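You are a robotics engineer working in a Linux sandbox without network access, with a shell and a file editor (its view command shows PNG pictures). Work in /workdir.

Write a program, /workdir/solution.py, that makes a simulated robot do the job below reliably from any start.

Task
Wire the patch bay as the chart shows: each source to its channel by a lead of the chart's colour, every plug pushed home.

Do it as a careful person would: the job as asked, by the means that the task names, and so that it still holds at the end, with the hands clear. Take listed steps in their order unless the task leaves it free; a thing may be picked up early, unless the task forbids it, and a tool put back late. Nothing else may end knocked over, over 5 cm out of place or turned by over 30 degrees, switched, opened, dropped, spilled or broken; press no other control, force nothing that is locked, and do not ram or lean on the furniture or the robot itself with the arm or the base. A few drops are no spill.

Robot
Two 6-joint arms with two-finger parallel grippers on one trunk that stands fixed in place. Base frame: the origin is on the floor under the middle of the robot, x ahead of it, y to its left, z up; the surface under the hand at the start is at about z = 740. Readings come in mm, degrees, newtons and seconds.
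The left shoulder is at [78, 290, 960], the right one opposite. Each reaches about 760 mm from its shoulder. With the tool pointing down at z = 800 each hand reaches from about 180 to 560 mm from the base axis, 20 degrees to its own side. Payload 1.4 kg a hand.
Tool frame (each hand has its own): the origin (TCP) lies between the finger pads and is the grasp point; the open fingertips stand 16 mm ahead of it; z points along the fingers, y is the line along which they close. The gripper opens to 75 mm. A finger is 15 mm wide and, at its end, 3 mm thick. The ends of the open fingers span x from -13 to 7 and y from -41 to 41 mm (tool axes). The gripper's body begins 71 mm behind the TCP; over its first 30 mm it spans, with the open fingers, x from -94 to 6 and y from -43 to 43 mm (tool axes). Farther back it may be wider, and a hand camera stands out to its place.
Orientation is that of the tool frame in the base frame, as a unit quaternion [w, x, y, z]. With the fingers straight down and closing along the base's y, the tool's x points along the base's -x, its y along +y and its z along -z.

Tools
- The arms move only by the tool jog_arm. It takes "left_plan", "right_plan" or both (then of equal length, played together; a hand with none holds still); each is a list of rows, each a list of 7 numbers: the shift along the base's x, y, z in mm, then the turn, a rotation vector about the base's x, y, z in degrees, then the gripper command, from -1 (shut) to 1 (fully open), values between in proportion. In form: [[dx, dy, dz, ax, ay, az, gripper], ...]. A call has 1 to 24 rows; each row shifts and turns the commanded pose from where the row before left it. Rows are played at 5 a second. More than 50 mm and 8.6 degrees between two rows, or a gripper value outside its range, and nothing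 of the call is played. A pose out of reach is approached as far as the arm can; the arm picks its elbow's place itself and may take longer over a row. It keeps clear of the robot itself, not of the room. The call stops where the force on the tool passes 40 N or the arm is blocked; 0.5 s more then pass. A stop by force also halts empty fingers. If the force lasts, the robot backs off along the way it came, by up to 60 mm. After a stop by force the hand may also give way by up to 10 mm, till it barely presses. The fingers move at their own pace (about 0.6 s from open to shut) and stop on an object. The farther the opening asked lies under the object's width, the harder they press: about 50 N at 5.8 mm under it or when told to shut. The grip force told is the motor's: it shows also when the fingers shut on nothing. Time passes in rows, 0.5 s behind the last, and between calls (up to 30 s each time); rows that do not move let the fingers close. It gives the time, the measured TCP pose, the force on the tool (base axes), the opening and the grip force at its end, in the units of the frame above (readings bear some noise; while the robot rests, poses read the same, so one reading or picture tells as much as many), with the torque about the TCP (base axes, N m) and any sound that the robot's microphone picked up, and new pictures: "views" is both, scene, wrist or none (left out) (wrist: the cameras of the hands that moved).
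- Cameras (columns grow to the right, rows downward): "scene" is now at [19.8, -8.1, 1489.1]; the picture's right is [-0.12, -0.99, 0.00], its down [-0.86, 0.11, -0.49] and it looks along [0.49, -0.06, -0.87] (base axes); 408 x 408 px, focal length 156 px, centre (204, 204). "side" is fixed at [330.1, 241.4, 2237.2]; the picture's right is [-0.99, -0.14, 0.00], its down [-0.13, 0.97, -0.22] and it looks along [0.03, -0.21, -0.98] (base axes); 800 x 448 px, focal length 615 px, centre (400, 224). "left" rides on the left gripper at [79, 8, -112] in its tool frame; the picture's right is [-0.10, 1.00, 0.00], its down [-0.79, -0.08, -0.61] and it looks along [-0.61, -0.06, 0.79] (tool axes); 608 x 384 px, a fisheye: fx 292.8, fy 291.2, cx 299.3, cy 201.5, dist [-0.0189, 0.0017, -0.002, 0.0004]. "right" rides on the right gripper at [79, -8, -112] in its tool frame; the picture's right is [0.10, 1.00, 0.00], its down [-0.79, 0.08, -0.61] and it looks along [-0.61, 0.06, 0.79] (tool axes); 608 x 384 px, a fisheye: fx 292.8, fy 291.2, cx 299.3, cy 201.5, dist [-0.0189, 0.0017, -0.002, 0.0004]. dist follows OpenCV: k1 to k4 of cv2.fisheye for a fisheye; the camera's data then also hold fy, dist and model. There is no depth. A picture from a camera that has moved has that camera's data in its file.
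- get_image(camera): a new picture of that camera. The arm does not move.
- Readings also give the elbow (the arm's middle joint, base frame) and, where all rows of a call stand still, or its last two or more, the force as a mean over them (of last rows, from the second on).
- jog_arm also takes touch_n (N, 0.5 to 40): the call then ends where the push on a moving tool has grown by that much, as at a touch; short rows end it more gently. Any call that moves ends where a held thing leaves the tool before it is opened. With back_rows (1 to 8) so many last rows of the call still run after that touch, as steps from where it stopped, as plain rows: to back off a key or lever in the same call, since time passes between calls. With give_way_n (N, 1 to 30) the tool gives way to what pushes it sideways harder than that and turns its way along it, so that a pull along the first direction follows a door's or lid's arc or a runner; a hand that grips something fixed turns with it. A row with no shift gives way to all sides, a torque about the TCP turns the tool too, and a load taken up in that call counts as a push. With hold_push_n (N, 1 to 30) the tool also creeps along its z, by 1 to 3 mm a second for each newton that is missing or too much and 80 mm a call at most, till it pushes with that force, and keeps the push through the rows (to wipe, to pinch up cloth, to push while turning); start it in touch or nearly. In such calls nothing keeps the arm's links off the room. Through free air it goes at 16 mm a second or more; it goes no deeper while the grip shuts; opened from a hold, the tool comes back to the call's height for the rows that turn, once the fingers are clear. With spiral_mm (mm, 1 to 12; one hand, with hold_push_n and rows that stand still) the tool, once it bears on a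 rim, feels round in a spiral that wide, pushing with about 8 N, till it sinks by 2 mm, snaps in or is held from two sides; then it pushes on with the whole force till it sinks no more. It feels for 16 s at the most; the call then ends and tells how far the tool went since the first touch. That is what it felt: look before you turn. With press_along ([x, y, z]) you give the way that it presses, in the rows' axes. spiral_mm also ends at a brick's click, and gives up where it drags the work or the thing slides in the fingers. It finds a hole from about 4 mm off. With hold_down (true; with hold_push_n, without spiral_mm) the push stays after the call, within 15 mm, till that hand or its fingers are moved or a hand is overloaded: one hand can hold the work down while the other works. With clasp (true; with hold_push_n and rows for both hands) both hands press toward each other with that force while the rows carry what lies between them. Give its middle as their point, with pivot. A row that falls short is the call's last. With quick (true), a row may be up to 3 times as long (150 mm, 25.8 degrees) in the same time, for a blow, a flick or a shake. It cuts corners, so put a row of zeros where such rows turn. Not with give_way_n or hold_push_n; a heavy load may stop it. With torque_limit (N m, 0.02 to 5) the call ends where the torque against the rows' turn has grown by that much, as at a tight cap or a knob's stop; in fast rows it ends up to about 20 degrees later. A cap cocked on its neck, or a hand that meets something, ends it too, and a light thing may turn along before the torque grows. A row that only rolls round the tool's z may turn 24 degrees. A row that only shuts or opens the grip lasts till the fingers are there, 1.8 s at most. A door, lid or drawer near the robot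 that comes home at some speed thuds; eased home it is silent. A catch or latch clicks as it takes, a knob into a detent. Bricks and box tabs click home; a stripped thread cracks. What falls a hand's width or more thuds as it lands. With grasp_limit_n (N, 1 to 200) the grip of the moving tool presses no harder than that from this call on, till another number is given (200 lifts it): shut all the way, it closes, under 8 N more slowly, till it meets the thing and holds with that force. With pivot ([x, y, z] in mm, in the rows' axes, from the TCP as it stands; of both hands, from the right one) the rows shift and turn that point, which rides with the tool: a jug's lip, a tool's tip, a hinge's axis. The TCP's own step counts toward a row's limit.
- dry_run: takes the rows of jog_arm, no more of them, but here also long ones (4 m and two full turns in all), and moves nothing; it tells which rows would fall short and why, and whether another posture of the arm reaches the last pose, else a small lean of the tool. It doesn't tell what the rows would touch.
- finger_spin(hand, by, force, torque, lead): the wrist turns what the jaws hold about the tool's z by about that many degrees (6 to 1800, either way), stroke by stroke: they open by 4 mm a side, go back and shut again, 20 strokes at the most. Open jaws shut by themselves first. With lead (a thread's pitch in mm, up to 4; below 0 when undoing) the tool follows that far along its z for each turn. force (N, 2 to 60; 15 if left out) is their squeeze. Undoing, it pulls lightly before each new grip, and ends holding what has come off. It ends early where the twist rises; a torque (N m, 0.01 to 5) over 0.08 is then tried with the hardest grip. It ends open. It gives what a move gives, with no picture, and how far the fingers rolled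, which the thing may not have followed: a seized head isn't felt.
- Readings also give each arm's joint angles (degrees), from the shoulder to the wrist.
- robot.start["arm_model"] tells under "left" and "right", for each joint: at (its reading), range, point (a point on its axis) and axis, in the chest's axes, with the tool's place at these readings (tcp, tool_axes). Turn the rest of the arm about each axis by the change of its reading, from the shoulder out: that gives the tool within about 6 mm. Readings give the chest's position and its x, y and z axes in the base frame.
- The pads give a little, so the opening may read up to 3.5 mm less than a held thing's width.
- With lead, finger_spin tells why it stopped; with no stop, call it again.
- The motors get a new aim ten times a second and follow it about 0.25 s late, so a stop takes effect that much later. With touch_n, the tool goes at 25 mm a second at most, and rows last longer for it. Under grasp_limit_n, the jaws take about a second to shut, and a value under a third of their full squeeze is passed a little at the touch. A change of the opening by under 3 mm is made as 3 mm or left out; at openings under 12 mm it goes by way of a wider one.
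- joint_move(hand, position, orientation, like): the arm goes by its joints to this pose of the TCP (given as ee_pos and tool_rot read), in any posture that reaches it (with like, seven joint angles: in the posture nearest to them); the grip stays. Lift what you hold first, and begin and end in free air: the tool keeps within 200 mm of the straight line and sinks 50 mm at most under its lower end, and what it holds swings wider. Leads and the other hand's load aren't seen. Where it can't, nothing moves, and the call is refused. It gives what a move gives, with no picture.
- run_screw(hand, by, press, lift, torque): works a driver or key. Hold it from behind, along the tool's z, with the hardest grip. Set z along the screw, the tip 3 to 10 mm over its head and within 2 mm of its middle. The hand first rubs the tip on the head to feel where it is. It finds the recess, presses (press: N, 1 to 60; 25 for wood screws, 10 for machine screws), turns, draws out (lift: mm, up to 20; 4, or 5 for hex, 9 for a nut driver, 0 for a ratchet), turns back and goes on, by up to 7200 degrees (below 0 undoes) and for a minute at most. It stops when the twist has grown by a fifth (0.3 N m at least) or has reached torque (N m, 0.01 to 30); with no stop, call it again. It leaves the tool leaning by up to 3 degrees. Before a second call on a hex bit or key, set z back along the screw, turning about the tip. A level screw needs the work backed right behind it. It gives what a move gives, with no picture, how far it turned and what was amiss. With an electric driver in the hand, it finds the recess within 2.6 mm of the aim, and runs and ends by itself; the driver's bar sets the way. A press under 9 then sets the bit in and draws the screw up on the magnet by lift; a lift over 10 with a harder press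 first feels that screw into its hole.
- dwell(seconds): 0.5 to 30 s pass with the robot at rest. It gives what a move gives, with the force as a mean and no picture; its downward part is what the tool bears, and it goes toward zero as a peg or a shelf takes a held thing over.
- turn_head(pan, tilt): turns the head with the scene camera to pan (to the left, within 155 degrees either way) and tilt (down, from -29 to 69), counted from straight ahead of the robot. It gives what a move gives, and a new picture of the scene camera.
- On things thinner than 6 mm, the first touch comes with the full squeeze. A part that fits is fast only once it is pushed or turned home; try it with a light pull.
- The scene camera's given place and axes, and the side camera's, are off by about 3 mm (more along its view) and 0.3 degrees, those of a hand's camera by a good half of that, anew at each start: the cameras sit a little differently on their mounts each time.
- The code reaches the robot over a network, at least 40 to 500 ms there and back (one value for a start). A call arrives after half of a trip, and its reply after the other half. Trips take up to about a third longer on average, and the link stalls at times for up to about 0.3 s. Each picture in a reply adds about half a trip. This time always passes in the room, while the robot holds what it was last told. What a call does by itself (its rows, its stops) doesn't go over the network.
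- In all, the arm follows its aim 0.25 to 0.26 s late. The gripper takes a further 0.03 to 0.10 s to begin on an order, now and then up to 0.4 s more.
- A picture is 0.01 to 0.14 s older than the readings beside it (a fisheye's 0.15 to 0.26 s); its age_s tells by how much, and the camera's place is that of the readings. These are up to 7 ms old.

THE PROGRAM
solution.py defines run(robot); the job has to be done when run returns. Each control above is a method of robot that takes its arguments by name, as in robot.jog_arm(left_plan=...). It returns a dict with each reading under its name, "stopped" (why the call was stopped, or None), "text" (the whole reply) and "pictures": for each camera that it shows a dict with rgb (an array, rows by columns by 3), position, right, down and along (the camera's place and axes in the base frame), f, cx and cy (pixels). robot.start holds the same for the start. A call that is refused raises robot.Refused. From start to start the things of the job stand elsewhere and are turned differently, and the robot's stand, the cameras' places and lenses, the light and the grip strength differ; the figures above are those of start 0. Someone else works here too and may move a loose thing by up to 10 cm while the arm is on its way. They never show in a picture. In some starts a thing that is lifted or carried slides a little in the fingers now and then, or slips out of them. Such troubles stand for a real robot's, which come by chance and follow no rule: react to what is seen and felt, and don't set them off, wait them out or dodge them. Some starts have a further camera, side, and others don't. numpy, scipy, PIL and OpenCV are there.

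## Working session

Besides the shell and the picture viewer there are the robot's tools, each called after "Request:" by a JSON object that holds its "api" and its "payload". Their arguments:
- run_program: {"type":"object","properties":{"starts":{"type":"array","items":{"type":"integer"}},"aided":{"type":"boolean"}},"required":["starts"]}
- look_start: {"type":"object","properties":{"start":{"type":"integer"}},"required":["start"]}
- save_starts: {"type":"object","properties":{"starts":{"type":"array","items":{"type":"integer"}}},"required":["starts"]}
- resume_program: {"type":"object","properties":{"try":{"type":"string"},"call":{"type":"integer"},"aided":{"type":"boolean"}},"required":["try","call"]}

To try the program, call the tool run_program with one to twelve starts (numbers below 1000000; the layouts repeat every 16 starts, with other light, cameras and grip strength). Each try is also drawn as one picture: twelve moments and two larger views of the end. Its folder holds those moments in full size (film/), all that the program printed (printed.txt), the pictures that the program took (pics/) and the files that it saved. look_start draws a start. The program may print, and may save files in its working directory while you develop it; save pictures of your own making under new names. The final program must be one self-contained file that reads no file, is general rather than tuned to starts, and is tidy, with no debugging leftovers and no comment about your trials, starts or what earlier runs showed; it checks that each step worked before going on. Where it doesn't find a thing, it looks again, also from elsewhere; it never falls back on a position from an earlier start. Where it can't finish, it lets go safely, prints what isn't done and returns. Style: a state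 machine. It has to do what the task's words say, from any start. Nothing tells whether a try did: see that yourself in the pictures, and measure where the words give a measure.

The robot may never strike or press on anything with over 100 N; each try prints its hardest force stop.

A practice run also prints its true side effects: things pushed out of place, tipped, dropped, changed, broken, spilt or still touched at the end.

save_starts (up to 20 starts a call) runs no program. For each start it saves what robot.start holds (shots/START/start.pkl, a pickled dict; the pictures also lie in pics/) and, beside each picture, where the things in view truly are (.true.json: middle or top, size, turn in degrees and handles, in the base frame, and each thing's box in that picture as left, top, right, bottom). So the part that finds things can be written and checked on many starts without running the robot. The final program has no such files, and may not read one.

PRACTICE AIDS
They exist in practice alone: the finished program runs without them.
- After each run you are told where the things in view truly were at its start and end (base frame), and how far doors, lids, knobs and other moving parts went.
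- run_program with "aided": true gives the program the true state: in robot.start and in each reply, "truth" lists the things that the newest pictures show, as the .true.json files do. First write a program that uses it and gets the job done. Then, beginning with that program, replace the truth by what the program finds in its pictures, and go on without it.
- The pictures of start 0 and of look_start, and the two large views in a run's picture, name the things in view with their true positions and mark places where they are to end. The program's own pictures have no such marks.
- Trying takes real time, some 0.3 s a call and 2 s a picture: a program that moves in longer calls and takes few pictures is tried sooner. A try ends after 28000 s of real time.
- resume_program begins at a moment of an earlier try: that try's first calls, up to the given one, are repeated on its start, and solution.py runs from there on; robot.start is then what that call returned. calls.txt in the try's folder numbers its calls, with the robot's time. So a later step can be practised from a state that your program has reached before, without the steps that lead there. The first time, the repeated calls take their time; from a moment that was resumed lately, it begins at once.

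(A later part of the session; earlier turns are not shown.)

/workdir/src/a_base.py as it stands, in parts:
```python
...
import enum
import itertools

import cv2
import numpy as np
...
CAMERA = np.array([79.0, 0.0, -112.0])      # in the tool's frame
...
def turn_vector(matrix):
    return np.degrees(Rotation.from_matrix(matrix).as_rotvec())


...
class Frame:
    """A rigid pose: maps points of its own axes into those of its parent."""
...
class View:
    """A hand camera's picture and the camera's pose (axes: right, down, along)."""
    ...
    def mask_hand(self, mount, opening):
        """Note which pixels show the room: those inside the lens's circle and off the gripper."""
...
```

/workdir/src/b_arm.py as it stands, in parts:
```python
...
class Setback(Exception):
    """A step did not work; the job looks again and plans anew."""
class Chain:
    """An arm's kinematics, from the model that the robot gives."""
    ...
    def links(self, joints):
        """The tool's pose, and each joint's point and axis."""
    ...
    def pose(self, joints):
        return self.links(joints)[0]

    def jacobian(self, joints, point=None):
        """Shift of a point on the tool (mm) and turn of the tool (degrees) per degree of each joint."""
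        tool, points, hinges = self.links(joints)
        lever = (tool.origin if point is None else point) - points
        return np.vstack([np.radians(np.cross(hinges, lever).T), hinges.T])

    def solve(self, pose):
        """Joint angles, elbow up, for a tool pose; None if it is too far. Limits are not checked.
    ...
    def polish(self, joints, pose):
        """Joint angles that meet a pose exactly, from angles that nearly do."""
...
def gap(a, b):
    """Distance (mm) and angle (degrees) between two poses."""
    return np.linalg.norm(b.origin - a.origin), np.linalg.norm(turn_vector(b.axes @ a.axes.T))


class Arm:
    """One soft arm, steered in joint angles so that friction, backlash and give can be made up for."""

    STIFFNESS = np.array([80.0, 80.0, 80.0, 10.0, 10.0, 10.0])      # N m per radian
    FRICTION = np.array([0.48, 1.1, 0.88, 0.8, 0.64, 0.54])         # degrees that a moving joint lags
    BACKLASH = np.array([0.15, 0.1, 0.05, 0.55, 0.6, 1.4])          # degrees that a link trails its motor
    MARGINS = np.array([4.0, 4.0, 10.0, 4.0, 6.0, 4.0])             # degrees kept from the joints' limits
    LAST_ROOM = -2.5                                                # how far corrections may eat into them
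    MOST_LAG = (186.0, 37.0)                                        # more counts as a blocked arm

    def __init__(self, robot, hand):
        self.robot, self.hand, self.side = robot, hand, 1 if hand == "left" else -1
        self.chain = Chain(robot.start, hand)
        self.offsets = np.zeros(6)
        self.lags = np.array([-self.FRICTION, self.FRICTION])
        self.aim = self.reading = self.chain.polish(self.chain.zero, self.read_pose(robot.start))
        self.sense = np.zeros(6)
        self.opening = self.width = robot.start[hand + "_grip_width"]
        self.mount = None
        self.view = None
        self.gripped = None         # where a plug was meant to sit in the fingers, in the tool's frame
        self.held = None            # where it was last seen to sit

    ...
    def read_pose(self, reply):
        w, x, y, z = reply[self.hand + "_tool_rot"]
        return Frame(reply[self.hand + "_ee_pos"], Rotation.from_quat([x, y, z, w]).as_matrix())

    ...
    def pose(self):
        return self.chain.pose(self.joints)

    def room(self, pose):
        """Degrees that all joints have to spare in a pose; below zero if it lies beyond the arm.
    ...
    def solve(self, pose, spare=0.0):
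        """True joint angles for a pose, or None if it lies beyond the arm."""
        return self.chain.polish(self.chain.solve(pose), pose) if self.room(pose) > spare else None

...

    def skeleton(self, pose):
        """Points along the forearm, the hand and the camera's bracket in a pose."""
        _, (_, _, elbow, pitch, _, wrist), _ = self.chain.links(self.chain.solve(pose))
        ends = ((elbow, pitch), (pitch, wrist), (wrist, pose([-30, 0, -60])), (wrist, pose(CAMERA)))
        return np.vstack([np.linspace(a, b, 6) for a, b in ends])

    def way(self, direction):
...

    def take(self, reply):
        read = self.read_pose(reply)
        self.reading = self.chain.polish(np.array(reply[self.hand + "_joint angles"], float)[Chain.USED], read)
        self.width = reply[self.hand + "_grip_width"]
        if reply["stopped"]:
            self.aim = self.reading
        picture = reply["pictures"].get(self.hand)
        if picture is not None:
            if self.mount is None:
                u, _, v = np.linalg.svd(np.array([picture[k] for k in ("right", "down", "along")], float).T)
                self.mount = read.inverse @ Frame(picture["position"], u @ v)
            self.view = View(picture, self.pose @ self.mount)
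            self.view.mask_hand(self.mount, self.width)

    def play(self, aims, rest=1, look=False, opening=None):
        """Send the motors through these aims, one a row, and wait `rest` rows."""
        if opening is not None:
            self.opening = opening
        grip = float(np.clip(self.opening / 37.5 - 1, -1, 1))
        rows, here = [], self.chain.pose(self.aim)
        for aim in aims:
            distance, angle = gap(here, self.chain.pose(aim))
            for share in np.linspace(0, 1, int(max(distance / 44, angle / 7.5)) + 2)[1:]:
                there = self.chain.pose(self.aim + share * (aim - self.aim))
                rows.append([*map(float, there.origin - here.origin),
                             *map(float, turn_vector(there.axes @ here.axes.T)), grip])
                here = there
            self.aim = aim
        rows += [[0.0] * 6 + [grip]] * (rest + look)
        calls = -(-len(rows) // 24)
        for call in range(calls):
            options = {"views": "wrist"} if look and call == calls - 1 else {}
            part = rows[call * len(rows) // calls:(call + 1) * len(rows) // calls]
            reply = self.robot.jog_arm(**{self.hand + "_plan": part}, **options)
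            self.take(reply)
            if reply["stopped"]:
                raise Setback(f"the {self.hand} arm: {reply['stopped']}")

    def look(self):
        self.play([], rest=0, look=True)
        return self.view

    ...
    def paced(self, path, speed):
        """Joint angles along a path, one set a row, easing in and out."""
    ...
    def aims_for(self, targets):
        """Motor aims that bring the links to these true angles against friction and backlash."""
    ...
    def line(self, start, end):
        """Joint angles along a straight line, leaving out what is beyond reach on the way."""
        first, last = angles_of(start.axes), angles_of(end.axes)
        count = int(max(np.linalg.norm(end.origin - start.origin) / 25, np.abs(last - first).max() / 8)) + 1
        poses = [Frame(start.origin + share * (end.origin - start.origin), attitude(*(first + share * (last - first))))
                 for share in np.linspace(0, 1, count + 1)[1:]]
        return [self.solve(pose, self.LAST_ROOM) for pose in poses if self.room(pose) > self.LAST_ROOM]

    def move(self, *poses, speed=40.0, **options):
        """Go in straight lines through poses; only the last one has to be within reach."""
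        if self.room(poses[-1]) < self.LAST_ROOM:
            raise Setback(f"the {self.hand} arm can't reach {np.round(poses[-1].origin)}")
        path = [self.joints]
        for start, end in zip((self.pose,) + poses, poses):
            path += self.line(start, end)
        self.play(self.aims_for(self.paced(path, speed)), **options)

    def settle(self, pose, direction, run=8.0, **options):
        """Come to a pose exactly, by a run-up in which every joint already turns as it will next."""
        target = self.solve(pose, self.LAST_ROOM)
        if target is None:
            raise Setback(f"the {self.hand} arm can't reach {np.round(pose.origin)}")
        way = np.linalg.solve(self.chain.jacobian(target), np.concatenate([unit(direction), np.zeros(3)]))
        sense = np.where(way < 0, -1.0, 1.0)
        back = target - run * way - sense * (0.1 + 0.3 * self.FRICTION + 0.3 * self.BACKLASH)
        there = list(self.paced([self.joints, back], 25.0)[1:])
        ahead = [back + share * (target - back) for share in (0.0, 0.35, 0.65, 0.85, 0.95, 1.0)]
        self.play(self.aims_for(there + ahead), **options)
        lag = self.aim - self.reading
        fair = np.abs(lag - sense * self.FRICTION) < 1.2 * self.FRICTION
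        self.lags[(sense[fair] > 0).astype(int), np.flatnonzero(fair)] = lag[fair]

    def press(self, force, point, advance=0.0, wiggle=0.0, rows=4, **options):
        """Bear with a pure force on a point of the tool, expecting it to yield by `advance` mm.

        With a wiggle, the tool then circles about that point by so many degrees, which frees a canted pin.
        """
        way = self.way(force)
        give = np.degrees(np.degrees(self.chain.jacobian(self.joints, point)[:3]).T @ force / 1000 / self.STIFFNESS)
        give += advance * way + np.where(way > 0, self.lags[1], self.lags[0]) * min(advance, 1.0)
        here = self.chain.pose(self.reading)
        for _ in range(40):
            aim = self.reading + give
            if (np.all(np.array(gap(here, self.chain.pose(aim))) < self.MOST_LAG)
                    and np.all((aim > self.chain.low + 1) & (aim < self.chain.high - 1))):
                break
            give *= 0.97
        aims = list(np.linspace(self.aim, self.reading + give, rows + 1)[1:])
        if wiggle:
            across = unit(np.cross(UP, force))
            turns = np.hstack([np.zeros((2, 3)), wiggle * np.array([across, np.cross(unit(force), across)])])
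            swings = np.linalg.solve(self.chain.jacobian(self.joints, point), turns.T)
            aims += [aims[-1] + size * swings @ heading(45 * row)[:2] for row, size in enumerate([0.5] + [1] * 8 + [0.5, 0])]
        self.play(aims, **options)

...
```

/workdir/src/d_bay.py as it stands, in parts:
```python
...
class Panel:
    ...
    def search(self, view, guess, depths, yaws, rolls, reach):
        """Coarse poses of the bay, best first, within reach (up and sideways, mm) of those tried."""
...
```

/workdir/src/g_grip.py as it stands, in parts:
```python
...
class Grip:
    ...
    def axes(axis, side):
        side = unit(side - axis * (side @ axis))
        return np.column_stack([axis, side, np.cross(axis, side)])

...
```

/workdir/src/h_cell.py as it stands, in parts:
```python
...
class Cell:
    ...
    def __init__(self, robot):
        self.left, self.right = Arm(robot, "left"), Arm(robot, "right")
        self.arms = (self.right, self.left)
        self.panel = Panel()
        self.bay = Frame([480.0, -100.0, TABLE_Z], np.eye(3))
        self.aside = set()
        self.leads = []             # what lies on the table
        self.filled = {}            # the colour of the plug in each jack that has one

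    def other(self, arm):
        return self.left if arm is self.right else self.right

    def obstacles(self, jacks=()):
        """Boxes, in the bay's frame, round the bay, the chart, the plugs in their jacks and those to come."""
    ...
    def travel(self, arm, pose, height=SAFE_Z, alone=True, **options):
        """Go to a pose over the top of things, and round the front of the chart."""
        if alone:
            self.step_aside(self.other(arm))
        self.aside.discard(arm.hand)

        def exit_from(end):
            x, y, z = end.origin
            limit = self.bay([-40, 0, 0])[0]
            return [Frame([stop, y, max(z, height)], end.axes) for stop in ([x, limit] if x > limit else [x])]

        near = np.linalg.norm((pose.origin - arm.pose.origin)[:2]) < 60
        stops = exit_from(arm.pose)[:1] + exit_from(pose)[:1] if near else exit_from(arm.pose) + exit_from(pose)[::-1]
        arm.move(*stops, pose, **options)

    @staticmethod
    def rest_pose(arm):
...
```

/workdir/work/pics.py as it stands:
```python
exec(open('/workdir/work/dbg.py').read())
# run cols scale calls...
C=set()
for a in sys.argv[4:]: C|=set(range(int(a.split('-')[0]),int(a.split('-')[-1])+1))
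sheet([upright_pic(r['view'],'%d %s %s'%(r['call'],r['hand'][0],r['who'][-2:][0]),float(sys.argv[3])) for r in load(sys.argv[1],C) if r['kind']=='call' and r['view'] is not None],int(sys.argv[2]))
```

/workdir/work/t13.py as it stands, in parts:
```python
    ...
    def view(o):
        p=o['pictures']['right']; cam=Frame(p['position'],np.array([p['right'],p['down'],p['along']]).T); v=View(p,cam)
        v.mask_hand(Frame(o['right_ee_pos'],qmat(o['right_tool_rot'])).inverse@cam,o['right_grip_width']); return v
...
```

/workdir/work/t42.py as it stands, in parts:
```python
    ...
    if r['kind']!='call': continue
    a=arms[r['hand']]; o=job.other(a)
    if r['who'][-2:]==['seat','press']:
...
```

View /workdir/runs/016_start0/film.png

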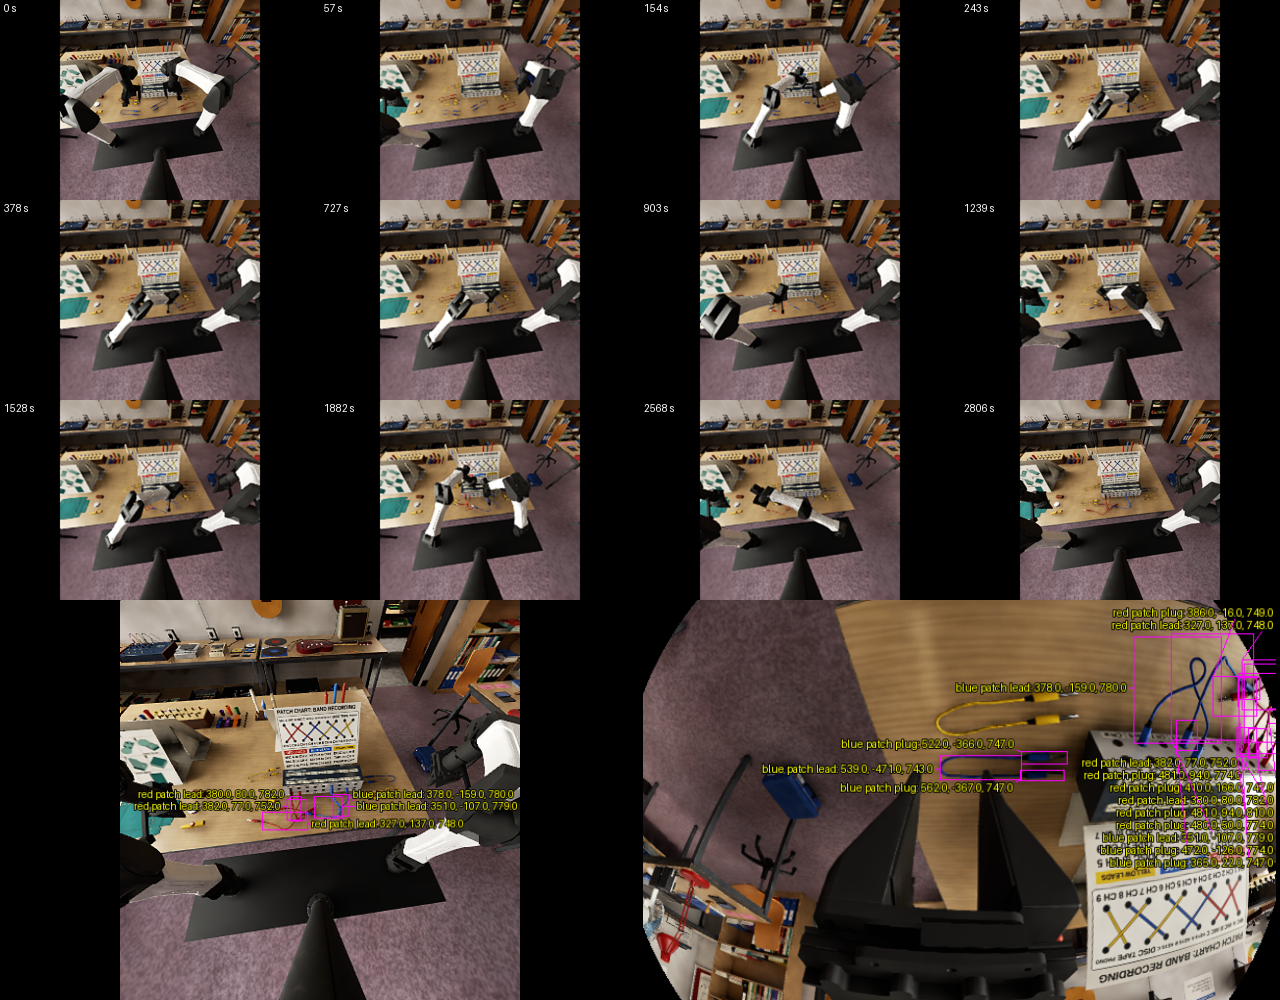

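```bash
cd /workdir && grep -v RECOVER runs/016_start0/out.txt | uniq | awk -F'[][ ]' '($2>=818 && $2<=840) || ($2>=964 && $2<=1008)' | sed 's/_run_code\///; s/_run_module_as_main\///; s/enter_state\///' | grep -v STATE| cut -c1-190; python3 work/pics.py 016_start0 3 0.75 820 828-836 967-990 1007
```

```text
[818 2092s]   r check_state/travel/move [ 381.3 -132.6  887.3] [-3.5 43.4  0.1] lag [ 1.   1.   0.1  0.6 -1.4  1. ] F [0.14, -0.66, 2.0] w 23.5 PIC  
[818 2092s] DEPTH 5 30.236307464529432
[818 2092s] MOVE L4 right red  from (153,-325,88) grip (42.0, -7, -20) cost 1.6 land (-125,-191,-87) cpu 0.5
[819 2097s]   r pick_state/pick/travel/move [ 442.2 -432.4  915.8] [ 62.1  44.1 -10.7] lag [ 10.4  45.2 -51.3   3.3   4.3   9.8] F [-3.9, 3.0, -1.2] w 36.5   
[820 2099s]   r pick_state/pick/travel/move [ 601.  -432.6  901.3] [63.9 43.3 -8. ] lag [  1.1  -2.5  29.1 -23.9   2.3   0.2] F [-1.7, -0.3, 0.6] w 36.5 PIC  
[820 2099s] PRINT PICK: the red plug isn't where it was
[821 2100s]   r recover_state/relax [ 601.  -432.   897.9] [62.8 43.  -7.1] lag [-0.   1.3 -3.6  1.4  0.  -0.2] F [1.1, -1.1, 0.4] w 36.5   
[822 2102s]   r recover_state/relax [ 595.6 -431.9  895.6] [63.8 42.5 -6.4] lag [ 0.1 -0.4  0.8 -1.1 -0.1  0.2] F [-4.2, 0.6, 0.4] w 36.5   
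[823 2103s]   r recover_state/grip [ 594.7 -431.8  896.5] [63.5 42.1 -6.1] lag [ 0.  -0.4  1.2 -1.4 -0.2  0.1] F [-3.85, 0.78, 0.61] w 36.5   
[824 2104s]   r recover_state/move [ 591.9 -431.2  891.7] [62.2 40.7 -4.5] lag [ 0.1  1.8 -5.1  2.6  0.1 -0.1] F [-1.7, 0.3, -1.0] w 36.5   
[825 2108s]   r survey/look_from/travel/move [ 426.4 -425.   913.1] [47.  34.3 -2.5] lag [ 12.2  19.5 -44.9  18.8  28.2  56.9] F [3.0, -3.2, 0.5] w 0.0   
[826 2111s]   r survey/look_from/travel/move [ 508.  -412.9  970.3] [-3.2 20.3  1.6] lag [ 0.6  1.9 -4.4  2.4  1.8 -0.5] F [-6.92, 1.27, -2.92] w 0.0 PIC  
[826 2111s] LEADS y(696,207,-75)/(657,197,-75) b(415,-167,72) y(415,211,-93)/(455,208,-92) r@9(373,149,68) y(438,-370,98)/(398,-374,97) r(405,152,84) b@14(347,-2,55) b(515,-377,88)/(555,-378
[826 2111s] MOVE L4 right red  from (162,-320,86) grip (42.0, -14, -10) cost 2.4 land (-125,-191,-87) cpu 0.5
[827 2117s]   r pick_state/pick/travel/move [ 428.4 -430.4  906.7] [ 66.8  38.2 -13.1] lag [  9.5  48.7 -56.4   5.5  -1.1   2.9] F [-2.5, 3.7, -0.9] w 32.1   
[828 2120s]   r pick_state/pick/travel/move [ 599.2 -422.3  791.4] [ 72.5  39.6 -10. ] lag [-0.  -0.5  1.6 -2.2 -0.5 -0.1] F [-4.46, 1.37, 1.51] w 32.1 PIC  
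[829 2123s]   r pick_state/pick/settle [ 593.5 -432.2  765.7] [ 76.6  40.2 -10.8] lag [-0.1  0.2  0.6 -0.6 -0.3 -0.3] F [0.2, -0.8, 1.1] w 32.1   
[830 2125s]   r pick_state/pick/move [ 593.8 -436.3  761.3] [ 76.9  41.7 -12.2] lag [-0.7  1.2  0.7 -2.7 -1.7 -2. ] F [-5.2, 2.2, 4.4] w 32.1   
[831 2126s]   r pick_state/pick [ 596.6 -433.   762.2] [ 77.1  42.4 -12.9] lag [-0.3  0.1 -0.1  0.   0.1 -0.3] F [-4.3, 1.8, 2.3] w 31.9   
[832 2127s]   r pick_state/pick/grip [ 599.7 -434.5  762.5] [ 76.7  42.1 -13.4] lag [-0.3  0.2 -0.2  0.6 -0.  -0.6] F [2.04, -1.48, 1.35] w 12.2   
[833 2129s]   r pick_state/pick/move [ 594.6 -434.9  782.7] [ 77.3  41.9 -12. ] lag [-0.9 -2.8 -1.4  0.7 -1.5 -1.6] F [-0.3, 0.8, -2.4] w 12.2   
[833 2129s] PICKED red [ 613.5 -418.8  747. ] 84 (42.0, -14, -10) w 12.2 [-0.1 -0.  -2.3] pitch -0.0 yaw -0.0 q 0.00
[834 2133s]   r carry_state/carry/move [ 515.2 -487.  1118.5] [-16.6  53.4   0.5] lag [ 20.2 -39.5  40.3  -3.8   7.4   0.4] F [-0.3, -0.6, -2.3] w 12.2   
[835 2138s]   r carry_state/carry/move [ 379.2 -323.8 1095.5] [-4.2 53.6  1. ] lag [ 1.  -0.3 -1.1 -1.   2.3 -1.4] F [2.57, -1.38, 2.43] w 12.2   
[836 2141s]   r carry_state/lay/move [ 380.4 -181.7  966.6] [-3.  49.2  2.4] lag [ 19.9  31.3 -19.6   3.5  10.9  19.4] F [-2.4, -2.6, -1.4] w 12.2   
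[837 2144s]   r carry_state/lay/move [381.1 -35.3 884.6] [-5.2 42.   4.2] lag [ 0.5  0.9 -3.3  3.5  2.5 -0.5] F [-2.19, -4.53, -0.56] w 12.2 PIC  
[838 2147s]   r enter/move [385.1 -28.5 788.8] [-3.7 41.2  1.9] lag [ 0.4  0.1 -0.2  0.6  2.  -1.7] F [0.7, -0.4, 1.7] w 12.2   
[839 2150s]   r enter/settle [402.9 -26.3 789.4] [-3.4 39.9  3.4] lag [-0.4  0.2 -1.9  2.7  0.8 -1.9] F [-3.69, -2.86, 1.19] w 12.2 PIC  
[839 2150s] TIP 12 [-7.3 10.4 -2.8] held [ 1.1  0.1 -4.2] pitch 0.4 yaw -0.1 q 0.81 dir [ 0.4 -2.4] bay [469.6 -84.3 791. ] -3.6
[840 2152s]   r enter/settle [404.3 -23.8 790.6] [-2.4 40.3  3.7] lag [-0.2  0.2 -1.9  2.5  1.2 -1.6] F [-3.78, -3.17, 1.07] w 12.2 PIC  
[840 2152s] TIP 12 [-5.  14.3 -1.5] held [ 1.9  0.1 -4.4] pitch 0.4 yaw 0.1 q 0.84 dir [ 2.1 -1.7] bay [469.6 -84.3 790.8] -3.5
[964 2443s]   r survey/look_from/travel/move [378.  -76.7 932.6] [-3.8 -4.5  1.2] lag [ 0.2  1.4 -2.9  2.2  2.2 -1. ] F [-5.93, -3.48, -1.85] w 0.0 PIC  
[964 2443s] LEADS y(696,207,-75)/(657,197,-75) b(415,-167,72) y(415,211,-93)/(455,208,-92) r@9(373,149,68) b@14(347,-2,55) b(515,-377,88)/(555,-378,88) y(434,-370,97)/(394,-372,94) r(366,-77
[965 2447s]   r survey/look_from/travel/move [377.9 -74.4 933.5] [33.8 -4.3  0.7] lag [ 0.4  0.2 -0.6  0.6  1.9 -2.1] F [-5.56, -4.45, -2.14] w 0.0 PIC  
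[965 2447s] LEADS y(696,207,-75)/(657,197,-75) b(415,-167,72) y(415,211,-93)/(455,208,-92) r@9(373,149,68) b@14(347,-2,55) b(515,-377,88)/(555,-378,88) y(434,-370,97)/(394,-372,94) r(310,-31
[965 2447s] MOVE L4 right red  from (-102,5,38) grip (42.0, 0, 0) cost 0.0 land (-125,-191,-87) cpu 0.5
[966 2452s]   r pick_state/pick/travel/move [360.8 -79.2 795.6] [34.8 41.1  1. ] lag [ 0.3 -0.6  1.2 -0.7  1.8 -1.8] F [0.51, -0.52, 2.57] w 28.1 PIC  
[967 2455s]   r pick_state/pick/settle [343.  -89.2 765.2] [32.9 40.6  3. ] lag [ 0.4 -0.8  1.  -0.8  2.  -0.8] F [-0.3, -1.0, 2.5] w 28.1   
[968 2456s]   r pick_state/pick/move [340.2 -90.7 755.6] [34.7 40.7  1.5] lag [ 0.1  1.9  0.8 -3.2  1.8 -2.6] F [-9.5, -5.4, 22.0] w 27.8   
[969 2457s]   r pick_state/pick [341.1 -90.6 756.4] [34.9 40.9  1.6] lag [ 0.1  0.1  0.1 -0.2  0.3 -0.2] F [-7.7, -5.6, 14.7] w 28.1   
[970 2459s]   r pick_state/pick/grip [345.5 -87.7 758. ] [33.8 42.2  1.7] lag [ 0.  -0.2  0.2  0.5  0.  -0.8] F [-3.41, -3.2, 7.59] w 12.4   
[971 2460s]   r pick_state/pick/move [353.  -85.2 795.5] [34.6 42.3  1.1] lag [-0.6 -2.9 -0.4  1.4  1.6 -2.2] F [-0.1, 0.8, -4.4] w 12.2   
[971 2460s] PICKED red [367.1 -78.4 746.9] 35 (42.0, 0, 0) w 12.2 [ 0.  0. -0.] pitch 0.0 yaw 0.0 q 0.00
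[972 2464s]   r carry_state/carry/move [ 310.4 -136.8 1133.5] [34.4 54.1  0.5] lag [-36.9   3.    7.8 -11.    3.4   1.1] F [0.2, 0.5, -0.1] w 12.2   
[973 2468s]   r carry_state/carry/move [ 381.7 -321.8 1091.6] [-6.  53.2  3.5] lag [ 0.   0.8 -0.6 -1.2  2.4 -0.6] F [-0.09, 1.17, 2.04] w 12.2   
[974 2471s]   r carry_state/lay/move [ 384.4 -177.8  966.7] [-4.  49.3  4.1] lag [ 20.   31.  -19.2   3.7  11.2  17.6] F [-3.4, -2.7, -1.2] w 12.2   
[975 2474s]   r carry_state/lay/move [383.  -32.4 884.9] [-5.1 42.1  4. ] lag [ 0.4  0.7 -2.4  2.7  2.3 -0.5] F [-2.42, -4.75, -0.54] w 12.2 PIC  
[976 2477s]   r enter/move [385.9 -27.9 777.1] [-2.3 46.2  1.8] lag [ 0.4  0.2  0.1  0.5  2.5 -1.5] F [1.1, 0.6, 1.4] w 12.2   
[977 2480s]   r enter/settle [404.3 -18.3 779.7] [-1.2 45.5  3.7] lag [-0.7  0.1 -1.5  0.2  1.1 -1.8] F [-4.93, -3.05, 2.1] w 12.2 PIC  
[977 2480s] TIP 12 [-1.2 20.4 -1.9] held [4.6 0.1 2.9] pitch -3.5 yaw -1.4 q 0.48 dir [1.4 0.2] bay [468.9 -85.2 790.5] -3.4
[978 2483s]   r enter/settle [399.2 -27.  781.2] [-1.1 44.2  3.4] lag [-0.5  0.1 -1.5  2.2  0.9 -1.8] F [-3.56, -2.68, 1.39] w 12.2 PIC  
[978 2483s] TIP 12 [-11.1  10.8  -2. ] held [ 0.  -0.3  3.9] pitch -4.0 yaw -0.8 q 0.53 dir [ 2.7 -2.8] bay [469.4 -84.6 791. ] -3.4
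[979 2486s]   r enter/settle [404.4 -24.1 781.3] [-1.2 44.7  3.3] lag [-0.4  0.1 -1.2  2.1  1.1 -1.5] F [-3.41, -2.69, 1.38] w 12.2 PIC  
[979 2486s] TIP 12 [-0.2 14.1 -1.3] held [5.8 0.2 2.6] pitch -3.3 yaw -1.3 q 0.48 dir [ 1.6 -0.9] bay [469.5 -84.6 790.4] -3.5
[980 2489s]   r enter/settle [396.4 -25.4 779.5] [-0.8 43.8  3. ] lag [-0.4  0.  -1.2  2.   1.1 -1.6] F [-3.41, -2.53, 1.26] w 12.2 PIC  
[980 2489s] TIP 12 [-8.3 12.7 -3.5] held [5.5 0.2 2.6] pitch -3.1 yaw -1.4 q 0.47 dir [ 2.  -1.9] bay [469.3 -84.5 790. ] -3.3
[981 2492s]   r enter/settle [394.7 -26.6 778. ] [-0.5 43.3  3. ] lag [-0.4 -0.1 -1.6  2.3  1.1 -1.7] F [-3.08, -2.11, 0.68] w 12.2 PIC  
[981 2492s] PRINT ENTER: the red plug doesn't show between the fingers
[982 2493s]   r recover_state/relax [393.7 -22.9 778.1] [-0.2 43.   4.2] lag [-0.1  0.  -0.1  0.5  1.  -0.5] F [-1.1, -0.1, 1.1] w 12.2   
[983 2494s]   r recover_state/relax [391.  -19.8 776.7] [-0.4 42.2  5.1] lag [-0.2 -0.1  0.1  0.   0.8 -0.9] F [-1.3, -0.9, 1.3] w 12.2   
[984 2497s]   r recover_state/move [361.8 -10.2 821.7] [-2.4 41.7  8.5] lag [ 0.4 -2.2 -1.7  2.7  2.2 -0.6] F [1.1, -0.3, -3.9] w 12.2   
[985 2499s]   r recover_state/move [375.3 -35.1 875.7] [-1.6 44.8  1.6] lag [-0.6 -1.8 -2.1  2.6  2.3 -1.7] F [-0.48, -0.22, -3.23] w 12.2 PIC  
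[986 2502s]   r enter/move [387.4 -28.8 781.5] [-2.6 46.2  2.1] lag [-0.5  0.2  0.2  0.3  2.3 -1.4] F [-0.1, 1.0, 1.6] w 12.2   
[987 2504s]   r enter/settle [404.7 -18.5 784.4] [-1.3 45.7  4.1] lag [-0.8  0.3 -1.7  0.4  1.  -1.6] F [-5.57, -3.42, 1.57] w 12.2 PIC  
[987 2504s] TIP 12 [-2.8 20.   2.8] held [3.1 0.  3.2] pitch -3.6 yaw -1.1 q 0.52 dir [1.7 0.1] bay [469.3 -84.9 790.6] -3.4
[988 2507s]   r enter/settle [402.5 -25.1 781.6] [-1.4 44.8  3.4] lag [-0.6  0.2 -1.3  2.1  0.8 -1.8] F [-3.36, -2.72, 1.42] w 12.2 PIC  
[988 2507s] TIP 12 [-3.7 12.8 -1.3] held [4.2 0.1 2.9] pitch -3.5 yaw -1.1 q 0.52 dir [ 1.7 -1.2] bay [469.4 -84.6 790.9] -3.5
[989 2510s]   r enter/settle [399.4 -25.2 781. ] [-1.4 44.   3.3] lag [-0.4  0.1 -1.   1.7  1.2 -1.9] F [-3.52, -2.63, 1.29] w 12.2 PIC  
[989 2510s] TIP 12 [-11.8  12.5  -1.7] held [-1.3 -0.3  4.2] pitch -4.3 yaw -0.3 q 0.53 dir [ 3.3 -3.6] bay [468.9 -84.5 790.2] -3.5
[990 2513s]   r enter/settle [399.1 -27.6 777.2] [-1.9 44.2  2.5] lag [-0.6  0.3 -1.5  2.2  0.9 -1.9] F [-3.56, -3.04, 1.23] w 12.2 PIC  
[990 2513s] PRINT ENTER: the red plug doesn't show between the fingers
[991 2515s]   r recover_state/relax [399.2 -23.4 777. ] [-1.8 44.1  3.8] lag [-0.1 -0.  -0.1  0.9  0.8 -0.6] F [0.2, 0.0, 1.9] w 12.2   
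[992 2516s]   r recover_state/relax [398.  -19.4 776.9] [-1.9 43.7  5.1] lag [-0.1  0.  -0.1  0.4  0.9 -0.8] F [-0.2, 0.1, 2.4] w 12.2   
[993 2518s]   r recover_state/move [365.1 -12.4 818.7] [-3.8 42.4  7.8] lag [ 0.3 -2.3 -1.8  2.8  2.4 -0.6] F [1.5, -0.8, -3.4] w 12.2   
[994 2524s]   r shift_state/carry/move [ 397.1  -16.2 1081.4] [40.8 53.2  2.3] lag [-0.5 -1.9  0.2 -1.   0.6 -1.7] F [2.68, 3.2, 1.56] w 12.2   
[995 2528s]   r shift_state/lay/move [371.4 128.4 929.6] [45.7 51.1  5. ] lag [ 11.6  36.5 -35.8   5.    3.8  -4.4] F [-2.5, -4.8, -1.0] w 12.2   
[996 2531s]   r shift_state/lay/move [330.4 266.9 795.8] [56.8 44.6  1. ] lag [ 0.5 -0.6  1.6 -1.   2.  -1.9] F [-3.1, -8.8, 0.8] w 12.2   
[997 2533s]   r shift_state/put_down/move [335.8 277.5 760.2] [57.  47.5  1. ] lag [ 0.5 -0.3  2.3 -2.8  1.8 -1.6] F [-2.9, -7.7, 2.1] w 12.2   
[998 2534s]   r shift_state/put_down [335.  281.8 762. ] [57.2 47.5  2. ] lag [ 0.1 -0.6  1.7 -1.   0.9 -0.6] F [-4.1, -9.0, 1.7] w 12.2   
[999 2536s]   r shift_state/put_down/grip [335.6 284.2 765.7] [57.  47.9  2.4] lag [ 0.1 -0.6  2.3 -1.2  0.9 -0.9] F [-3.37, -7.35, 1.66] w 26.2   
[1000 2537s]   r shift_state/put_down/move [326.7 261.6 776.3] [57.2 42.9  0.7] lag [ 0.5 -3.7  3.4 -0.4  2.3 -1.6] F [3.6, 7.5, -1.8] w 26.2   
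[1001 2541s]   r travel/step_aside/travel/move [313.2  -1.6 933.9] [29.  31.2  3. ] lag [-88.7  -5.9 -15.3  38.1 -15.4 -42.8] F [1.9, 2.9, 1.9] w 26.2   
[1002 2544s]   r travel/step_aside/travel/move [ 297.7 -471.2 1007.9] [-15.4  14.7   2.3] lag [-0.5  0.9 -2.6  1.1  0.1 -1.8] F [-1.9, 3.1, -2.4] w 26.2   
[1003 2548s]   l survey/look_from/travel/move [367.7 117.3 927.3] [ 2.9 -9.2 -0. ] lag [-0.9  1.8 -2.7  3.3 -1.  -1.3] F [-5.79, 2.98, -1.63] w 0.0 PIC  
[1003 2548s] LEADS y(696,207,-75)/(657,197,-75) b(415,-167,72) r@9(373,149,68) b@14(347,-2,55) b(515,-377,88)/(555,-378,88) y(434,-370,97)/(394,-372,94) r(310,-315,-67) r(347,281,75)/(377,-1
[1004 2551s]   l survey/look_from/travel/move [369.6 269.1 918.6] [-0.5 -7.   0.2] lag [-1.6  0.3 -2.5  3.   0.8 -2.1] F [5.22, -1.21, 0.5] w 0.0 PIC  
[1004 2551s] LEADS y(696,207,-75)/(657,197,-75) b(415,-167,72) r@9(373,149,68) b@14(347,-2,55) b(515,-377,88)/(555,-378,88) y(434,-370,97)/(394,-372,94) r(310,-315,-67) r(347,281,75)/(377,-1
[1004 2551s] MOVE L4 right red  from (-142,363,78) grip (42.0, 0, 0) cost 0.0 land (-125,-191,-87) cpu 0.5
[1005 2556s]   l travel/step_aside/travel/move [ 295.9  462.2 1001.8] [14.5 15.6 -2.2] lag [-1.   1.7 -4.8  3.3  0.  -2. ] F [0.5, -1.0, -2.3] w 0.0   
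[1006 2560s]   r pick_state/pick/travel/move [327.2   7.3 944.2] [41.8 32.   2.8] lag [ 13.6  60.1 -60.9  -7.6 -11.2 -18.3] F [-2.7, -4.2, -0.8] w 29.2   
[1007 2562s]   r pick_state/pick/travel/move [339.3 264.4 894.6] [74.  39.5  2.1] lag [  0.6  -1.2  27.1 -27.8  -0.5  -2.7] F [-0.7, -2.4, 0.0] w 29.2 PIC  
[1007 2562s] PRINT PICK: the red plug isn't where it was
[1008 2563s]   r recover_state/relax [337.6 265.6 899.4] [76.  40.1  1.6] lag [ 0.   0.1  0.5 -0.4  0.1  0.1] F [-0.6, -2.2, 0.2] w 29.2   
```

View /workdir/work/m.png

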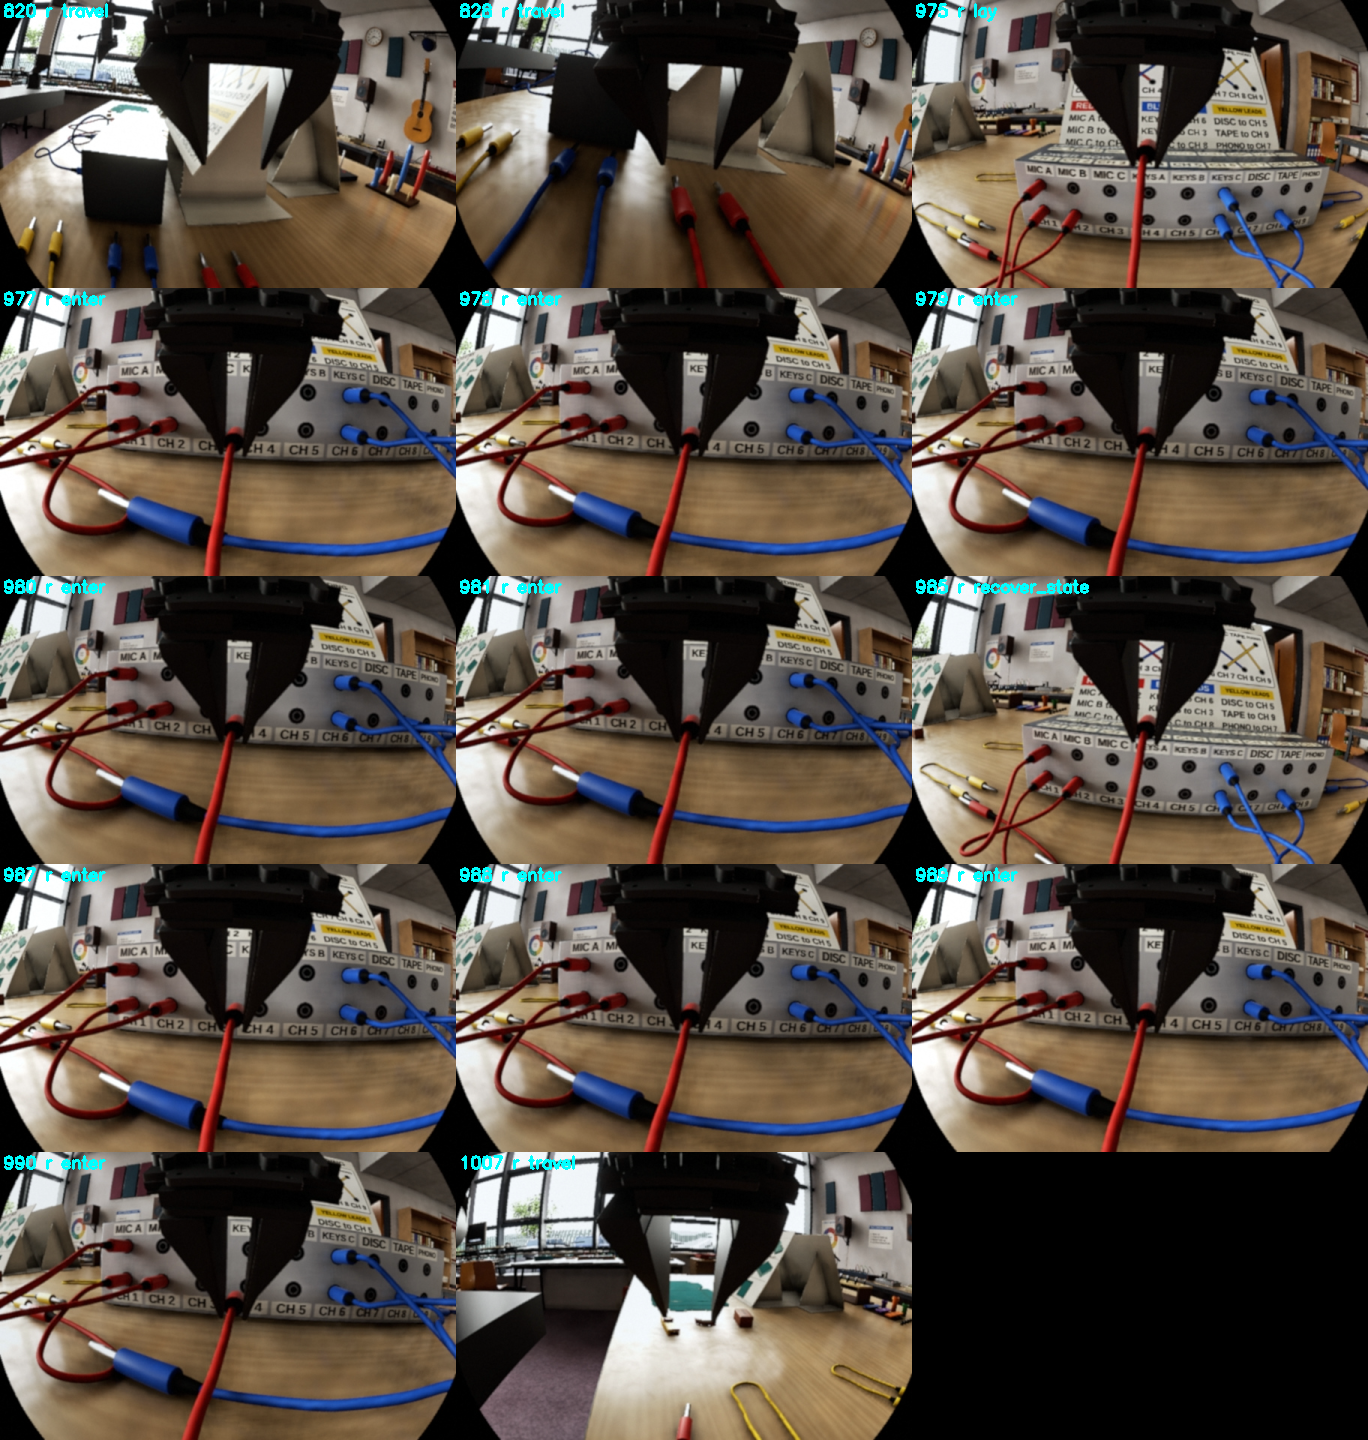

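```bash
cd /workdir && rm -rf /tmp/src_bak2 && cp -r src /tmp/src_bak2 && python3 - <<'E'
import re
def sub(f,a,b,n=1):
    s=open(f).read(); assert s.count(a)>=1,(f,a); open(f,'w').write(s.replace(a,b,n))
f='src/b_arm.py'
sub('src/a_base.py','import itertools\n','import itertools\nimport re\n')
sub(f,'MOST_LAG = (186.0, 37.0)                                        # more counts as a blocked arm','MOST_LAG = (181.0, 34.2)                                        # a little more counts as a blocked arm')
sub(f,"        self.chain = Chain(robot.start, hand)\n","        self.fellow = None          # the other arm\n        self.chain = Chain(robot.start, hand)\n")
sub(f,'''    def skeleton(self, pose):
        """Points along the forearm, the hand and the camera's bracket in a pose."""
        _, (_, _, elbow, pitch, _, wrist), _ = self.chain.links(self.chain.solve(pose))
        ends = ((elbow, pitch), (pitch, wrist), (wrist, pose([-30, 0, -60])), (wrist, pose(CAMERA)))
        return np.vstack([np.linspace(a, b, 6) for a, b in ends])
''','''    def skeleton(self, joints):
        """Points along the forearm, the hand and the camera's bracket."""
        pose, (_, _, elbow, pitch, _, wrist), _ = self.chain.links(joints)
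        ends = ((elbow, pitch), (pitch, wrist), (wrist, pose([-30, 0, -60])), (wrist, pose(CAMERA)))
        return np.vstack([np.linspace(a, b, 6) for a, b in ends])

    def give(self, joints, force, point=None):
        """Degrees by which the motors must aim past the joints to bear with a pure force on a point of the tool."""
        return np.degrees(np.degrees(self.chain.jacobian(joints, point)[:3]).T @ force / 1000 / self.STIFFNESS)
''')
s=open(f).read()
a=s.index('    def take(self, reply):'); b=s.index('    def look(self):')
s=s[:a]+'''    def take(self, reply):
        """Note what a reply tells of this arm. After a stop, both arms aim at where they are."""
        read = self.read_pose(reply)
        self.reading = self.chain.polish(np.array(reply[self.hand + "_joint angles"], float)[Chain.USED], read)
        self.width = reply[self.hand + "_grip_width"]
        if reply["stopped"]:
            self.aim = self.reading
        picture = reply["pictures"].get(self.hand)
        if picture is not None:
            if self.mount is None:
                u, _, v = np.linalg.svd(np.array([picture[k] for k in ("right", "down", "along")], float).T)
                self.mount = read.inverse @ Frame(picture["position"], u @ v)
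            self.view = View(picture, self.pose @ self.mount)
            self.view.mask_hand(self.mount, self.width)

    def send(self, aims, look):
        """Play one call, with a row for each aim."""
        aims = [self.aim] + aims
        poses, grip = [self.chain.pose(aim) for aim in aims], float(np.clip(self.opening / 37.5 - 1, -1, 1))
        rows = [[*np.round([*(b.origin - a.origin), *turn_vector(b.axes @ a.axes.T)], 6).tolist(), grip]
                for a, b in zip(poses, poses[1:])]
        reply = self.robot.jog_arm(**{self.hand + "_plan": rows}, **({"views": "wrist"} if look else {}))
        self.aim = aims[-1]
        short = re.search(r"out of reach.*\\(row (\\d+): ([^;]*); short by ([\\d.]+) mm", reply["text"])
        if short:
            row = int(short[1])
            missing = min(float(short[3]) / (gap(poses[row - 1], poses[row])[0] + 1e-6), 1)
            self.aim = aims[row] + missing * (aims[row - 1] - aims[row])
        self.take(reply)
        self.fellow.take(reply)
        if reply["stopped"] or short:
            raise Setback(f"the {self.hand} arm: {reply['stopped'] or short[2]}")

    def play(self, aims, rest=1, look=False, opening=None):
        """Send the motors through these aims, one a row, and wait `rest` rows."""
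        if opening is not None:
            self.opening = opening
        rows = [self.aim]
        for aim in aims:
            distance, angle = gap(self.chain.pose(rows[-1]), self.chain.pose(aim))
            rows += list(np.linspace(rows[-1], aim, int(max(distance / 44, angle / 7.5)) + 2)[1:])
        rows = rows[1:] + rows[-1:] * (rest + look)
        calls = -(-len(rows) // 24)
        for call in range(calls):
            self.send(rows[call * len(rows) // calls:(call + 1) * len(rows) // calls], look and call == calls - 1)

    def trim(self, lag, spread):
        """In free air the motors lag by about so much; take anything more as an error in the reckoned aim."""
        self.aim = self.reading + np.clip(self.aim - self.reading, lag - spread * self.FRICTION, lag + spread * self.FRICTION)

'''+s[b:]
a=s.index('    def move(self, *poses'); b=s.index('    def settle(')
s=s[:a]+'''    def follow(self, *poses, speed=40.0, **options):
        """Go in straight lines through poses, as far as they are within reach."""
        path = [self.joints] * 2
        for start, end in zip((self.pose,) + poses, poses):
            path += self.line(start, end)
        self.play(self.aims_for(self.paced(path, speed)), **options)

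    def move(self, *poses, **options):
        """Follow poses to the last one, which has to be within reach."""
        if self.room(poses[-1]) < self.LAST_ROOM:
            raise Setback(f"the {self.hand} arm can't reach {np.round(poses[-1].origin)}")
        self.follow(*poses, **options)

'''+s[b:]
open(f,'w').write(s)
sub(f,'''        lag = self.aim - self.reading
        fair = np.abs(lag - sense * self.FRICTION) < 1.2 * self.FRICTION
        self.lags[(sense[fair] > 0).astype(int), np.flatnonzero(fair)] = lag[fair]
''','''        self.trim(sense * self.FRICTION, 1.0)
        self.lags[(sense > 0).astype(int), np.arange(6)] = self.aim - self.reading
''')
sub(f,'''        give = np.degrees(np.degrees(self.chain.jacobian(self.joints, point)[:3]).T @ force / 1000 / self.STIFFNESS)
        give += advance * way + np.where(way > 0, self.lags[1], self.lags[0]) * min(advance, 1.0)
''','''        give = self.give(self.joints, force, point) + advance * way + np.where(way > 0, self.lags[1], self.lags[0])
''')
f='src/h_cell.py'
sub(f,'''        self.arms = (self.right, self.left)
''','''        self.left.fellow, self.right.fellow = self.arms = (self.right, self.left)
''')
sub(f,'''    def other(self, arm):
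        return self.left if arm is self.right else self.right

''','')
sub(f,"        arm.move(*stops, pose, **options)\n","        arm.move(*stops, pose, **options)\n        arm.trim(0.0, 3.5)\n")
import glob
for g in glob.glob('src/*.py'):
    s=open(g).read(); open(g,'w').write(s.replace('self.other(arm)','arm.fellow'))
E
grep -n "other(" src/*.py; sed -i 's/job.other(a)/a.fellow/' work/*.py; grep -n "fellow" src/*.py | head -20
```

```text
src/b_arm.py:105:        self.fellow = None          # the other arm
src/b_arm.py:197:        self.fellow.take(reply)
src/h_cell.py:20:        self.left.fellow, self.right.fellow = self.arms = (self.right, self.left)
src/h_cell.py:40:            self.step_aside(arm.fellow)
src/i_fitter.py:166:        bones, options = arm.fellow.skeleton(beside), []
src/i_fitter.py:180:        beside = arm.fellow.pose
src/i_fitter.py:200:        self.hold_bay(arm.fellow, jack)
src/j_plan.py:84:            able = [arm for arm in self.arms if rooms[arm] > 0 and self.hold_pose(arm.fellow, jack, poses[-1])]
src/k_job.py:73:        """Look over the table, and again at every plug that was seen without its fellow."""
```

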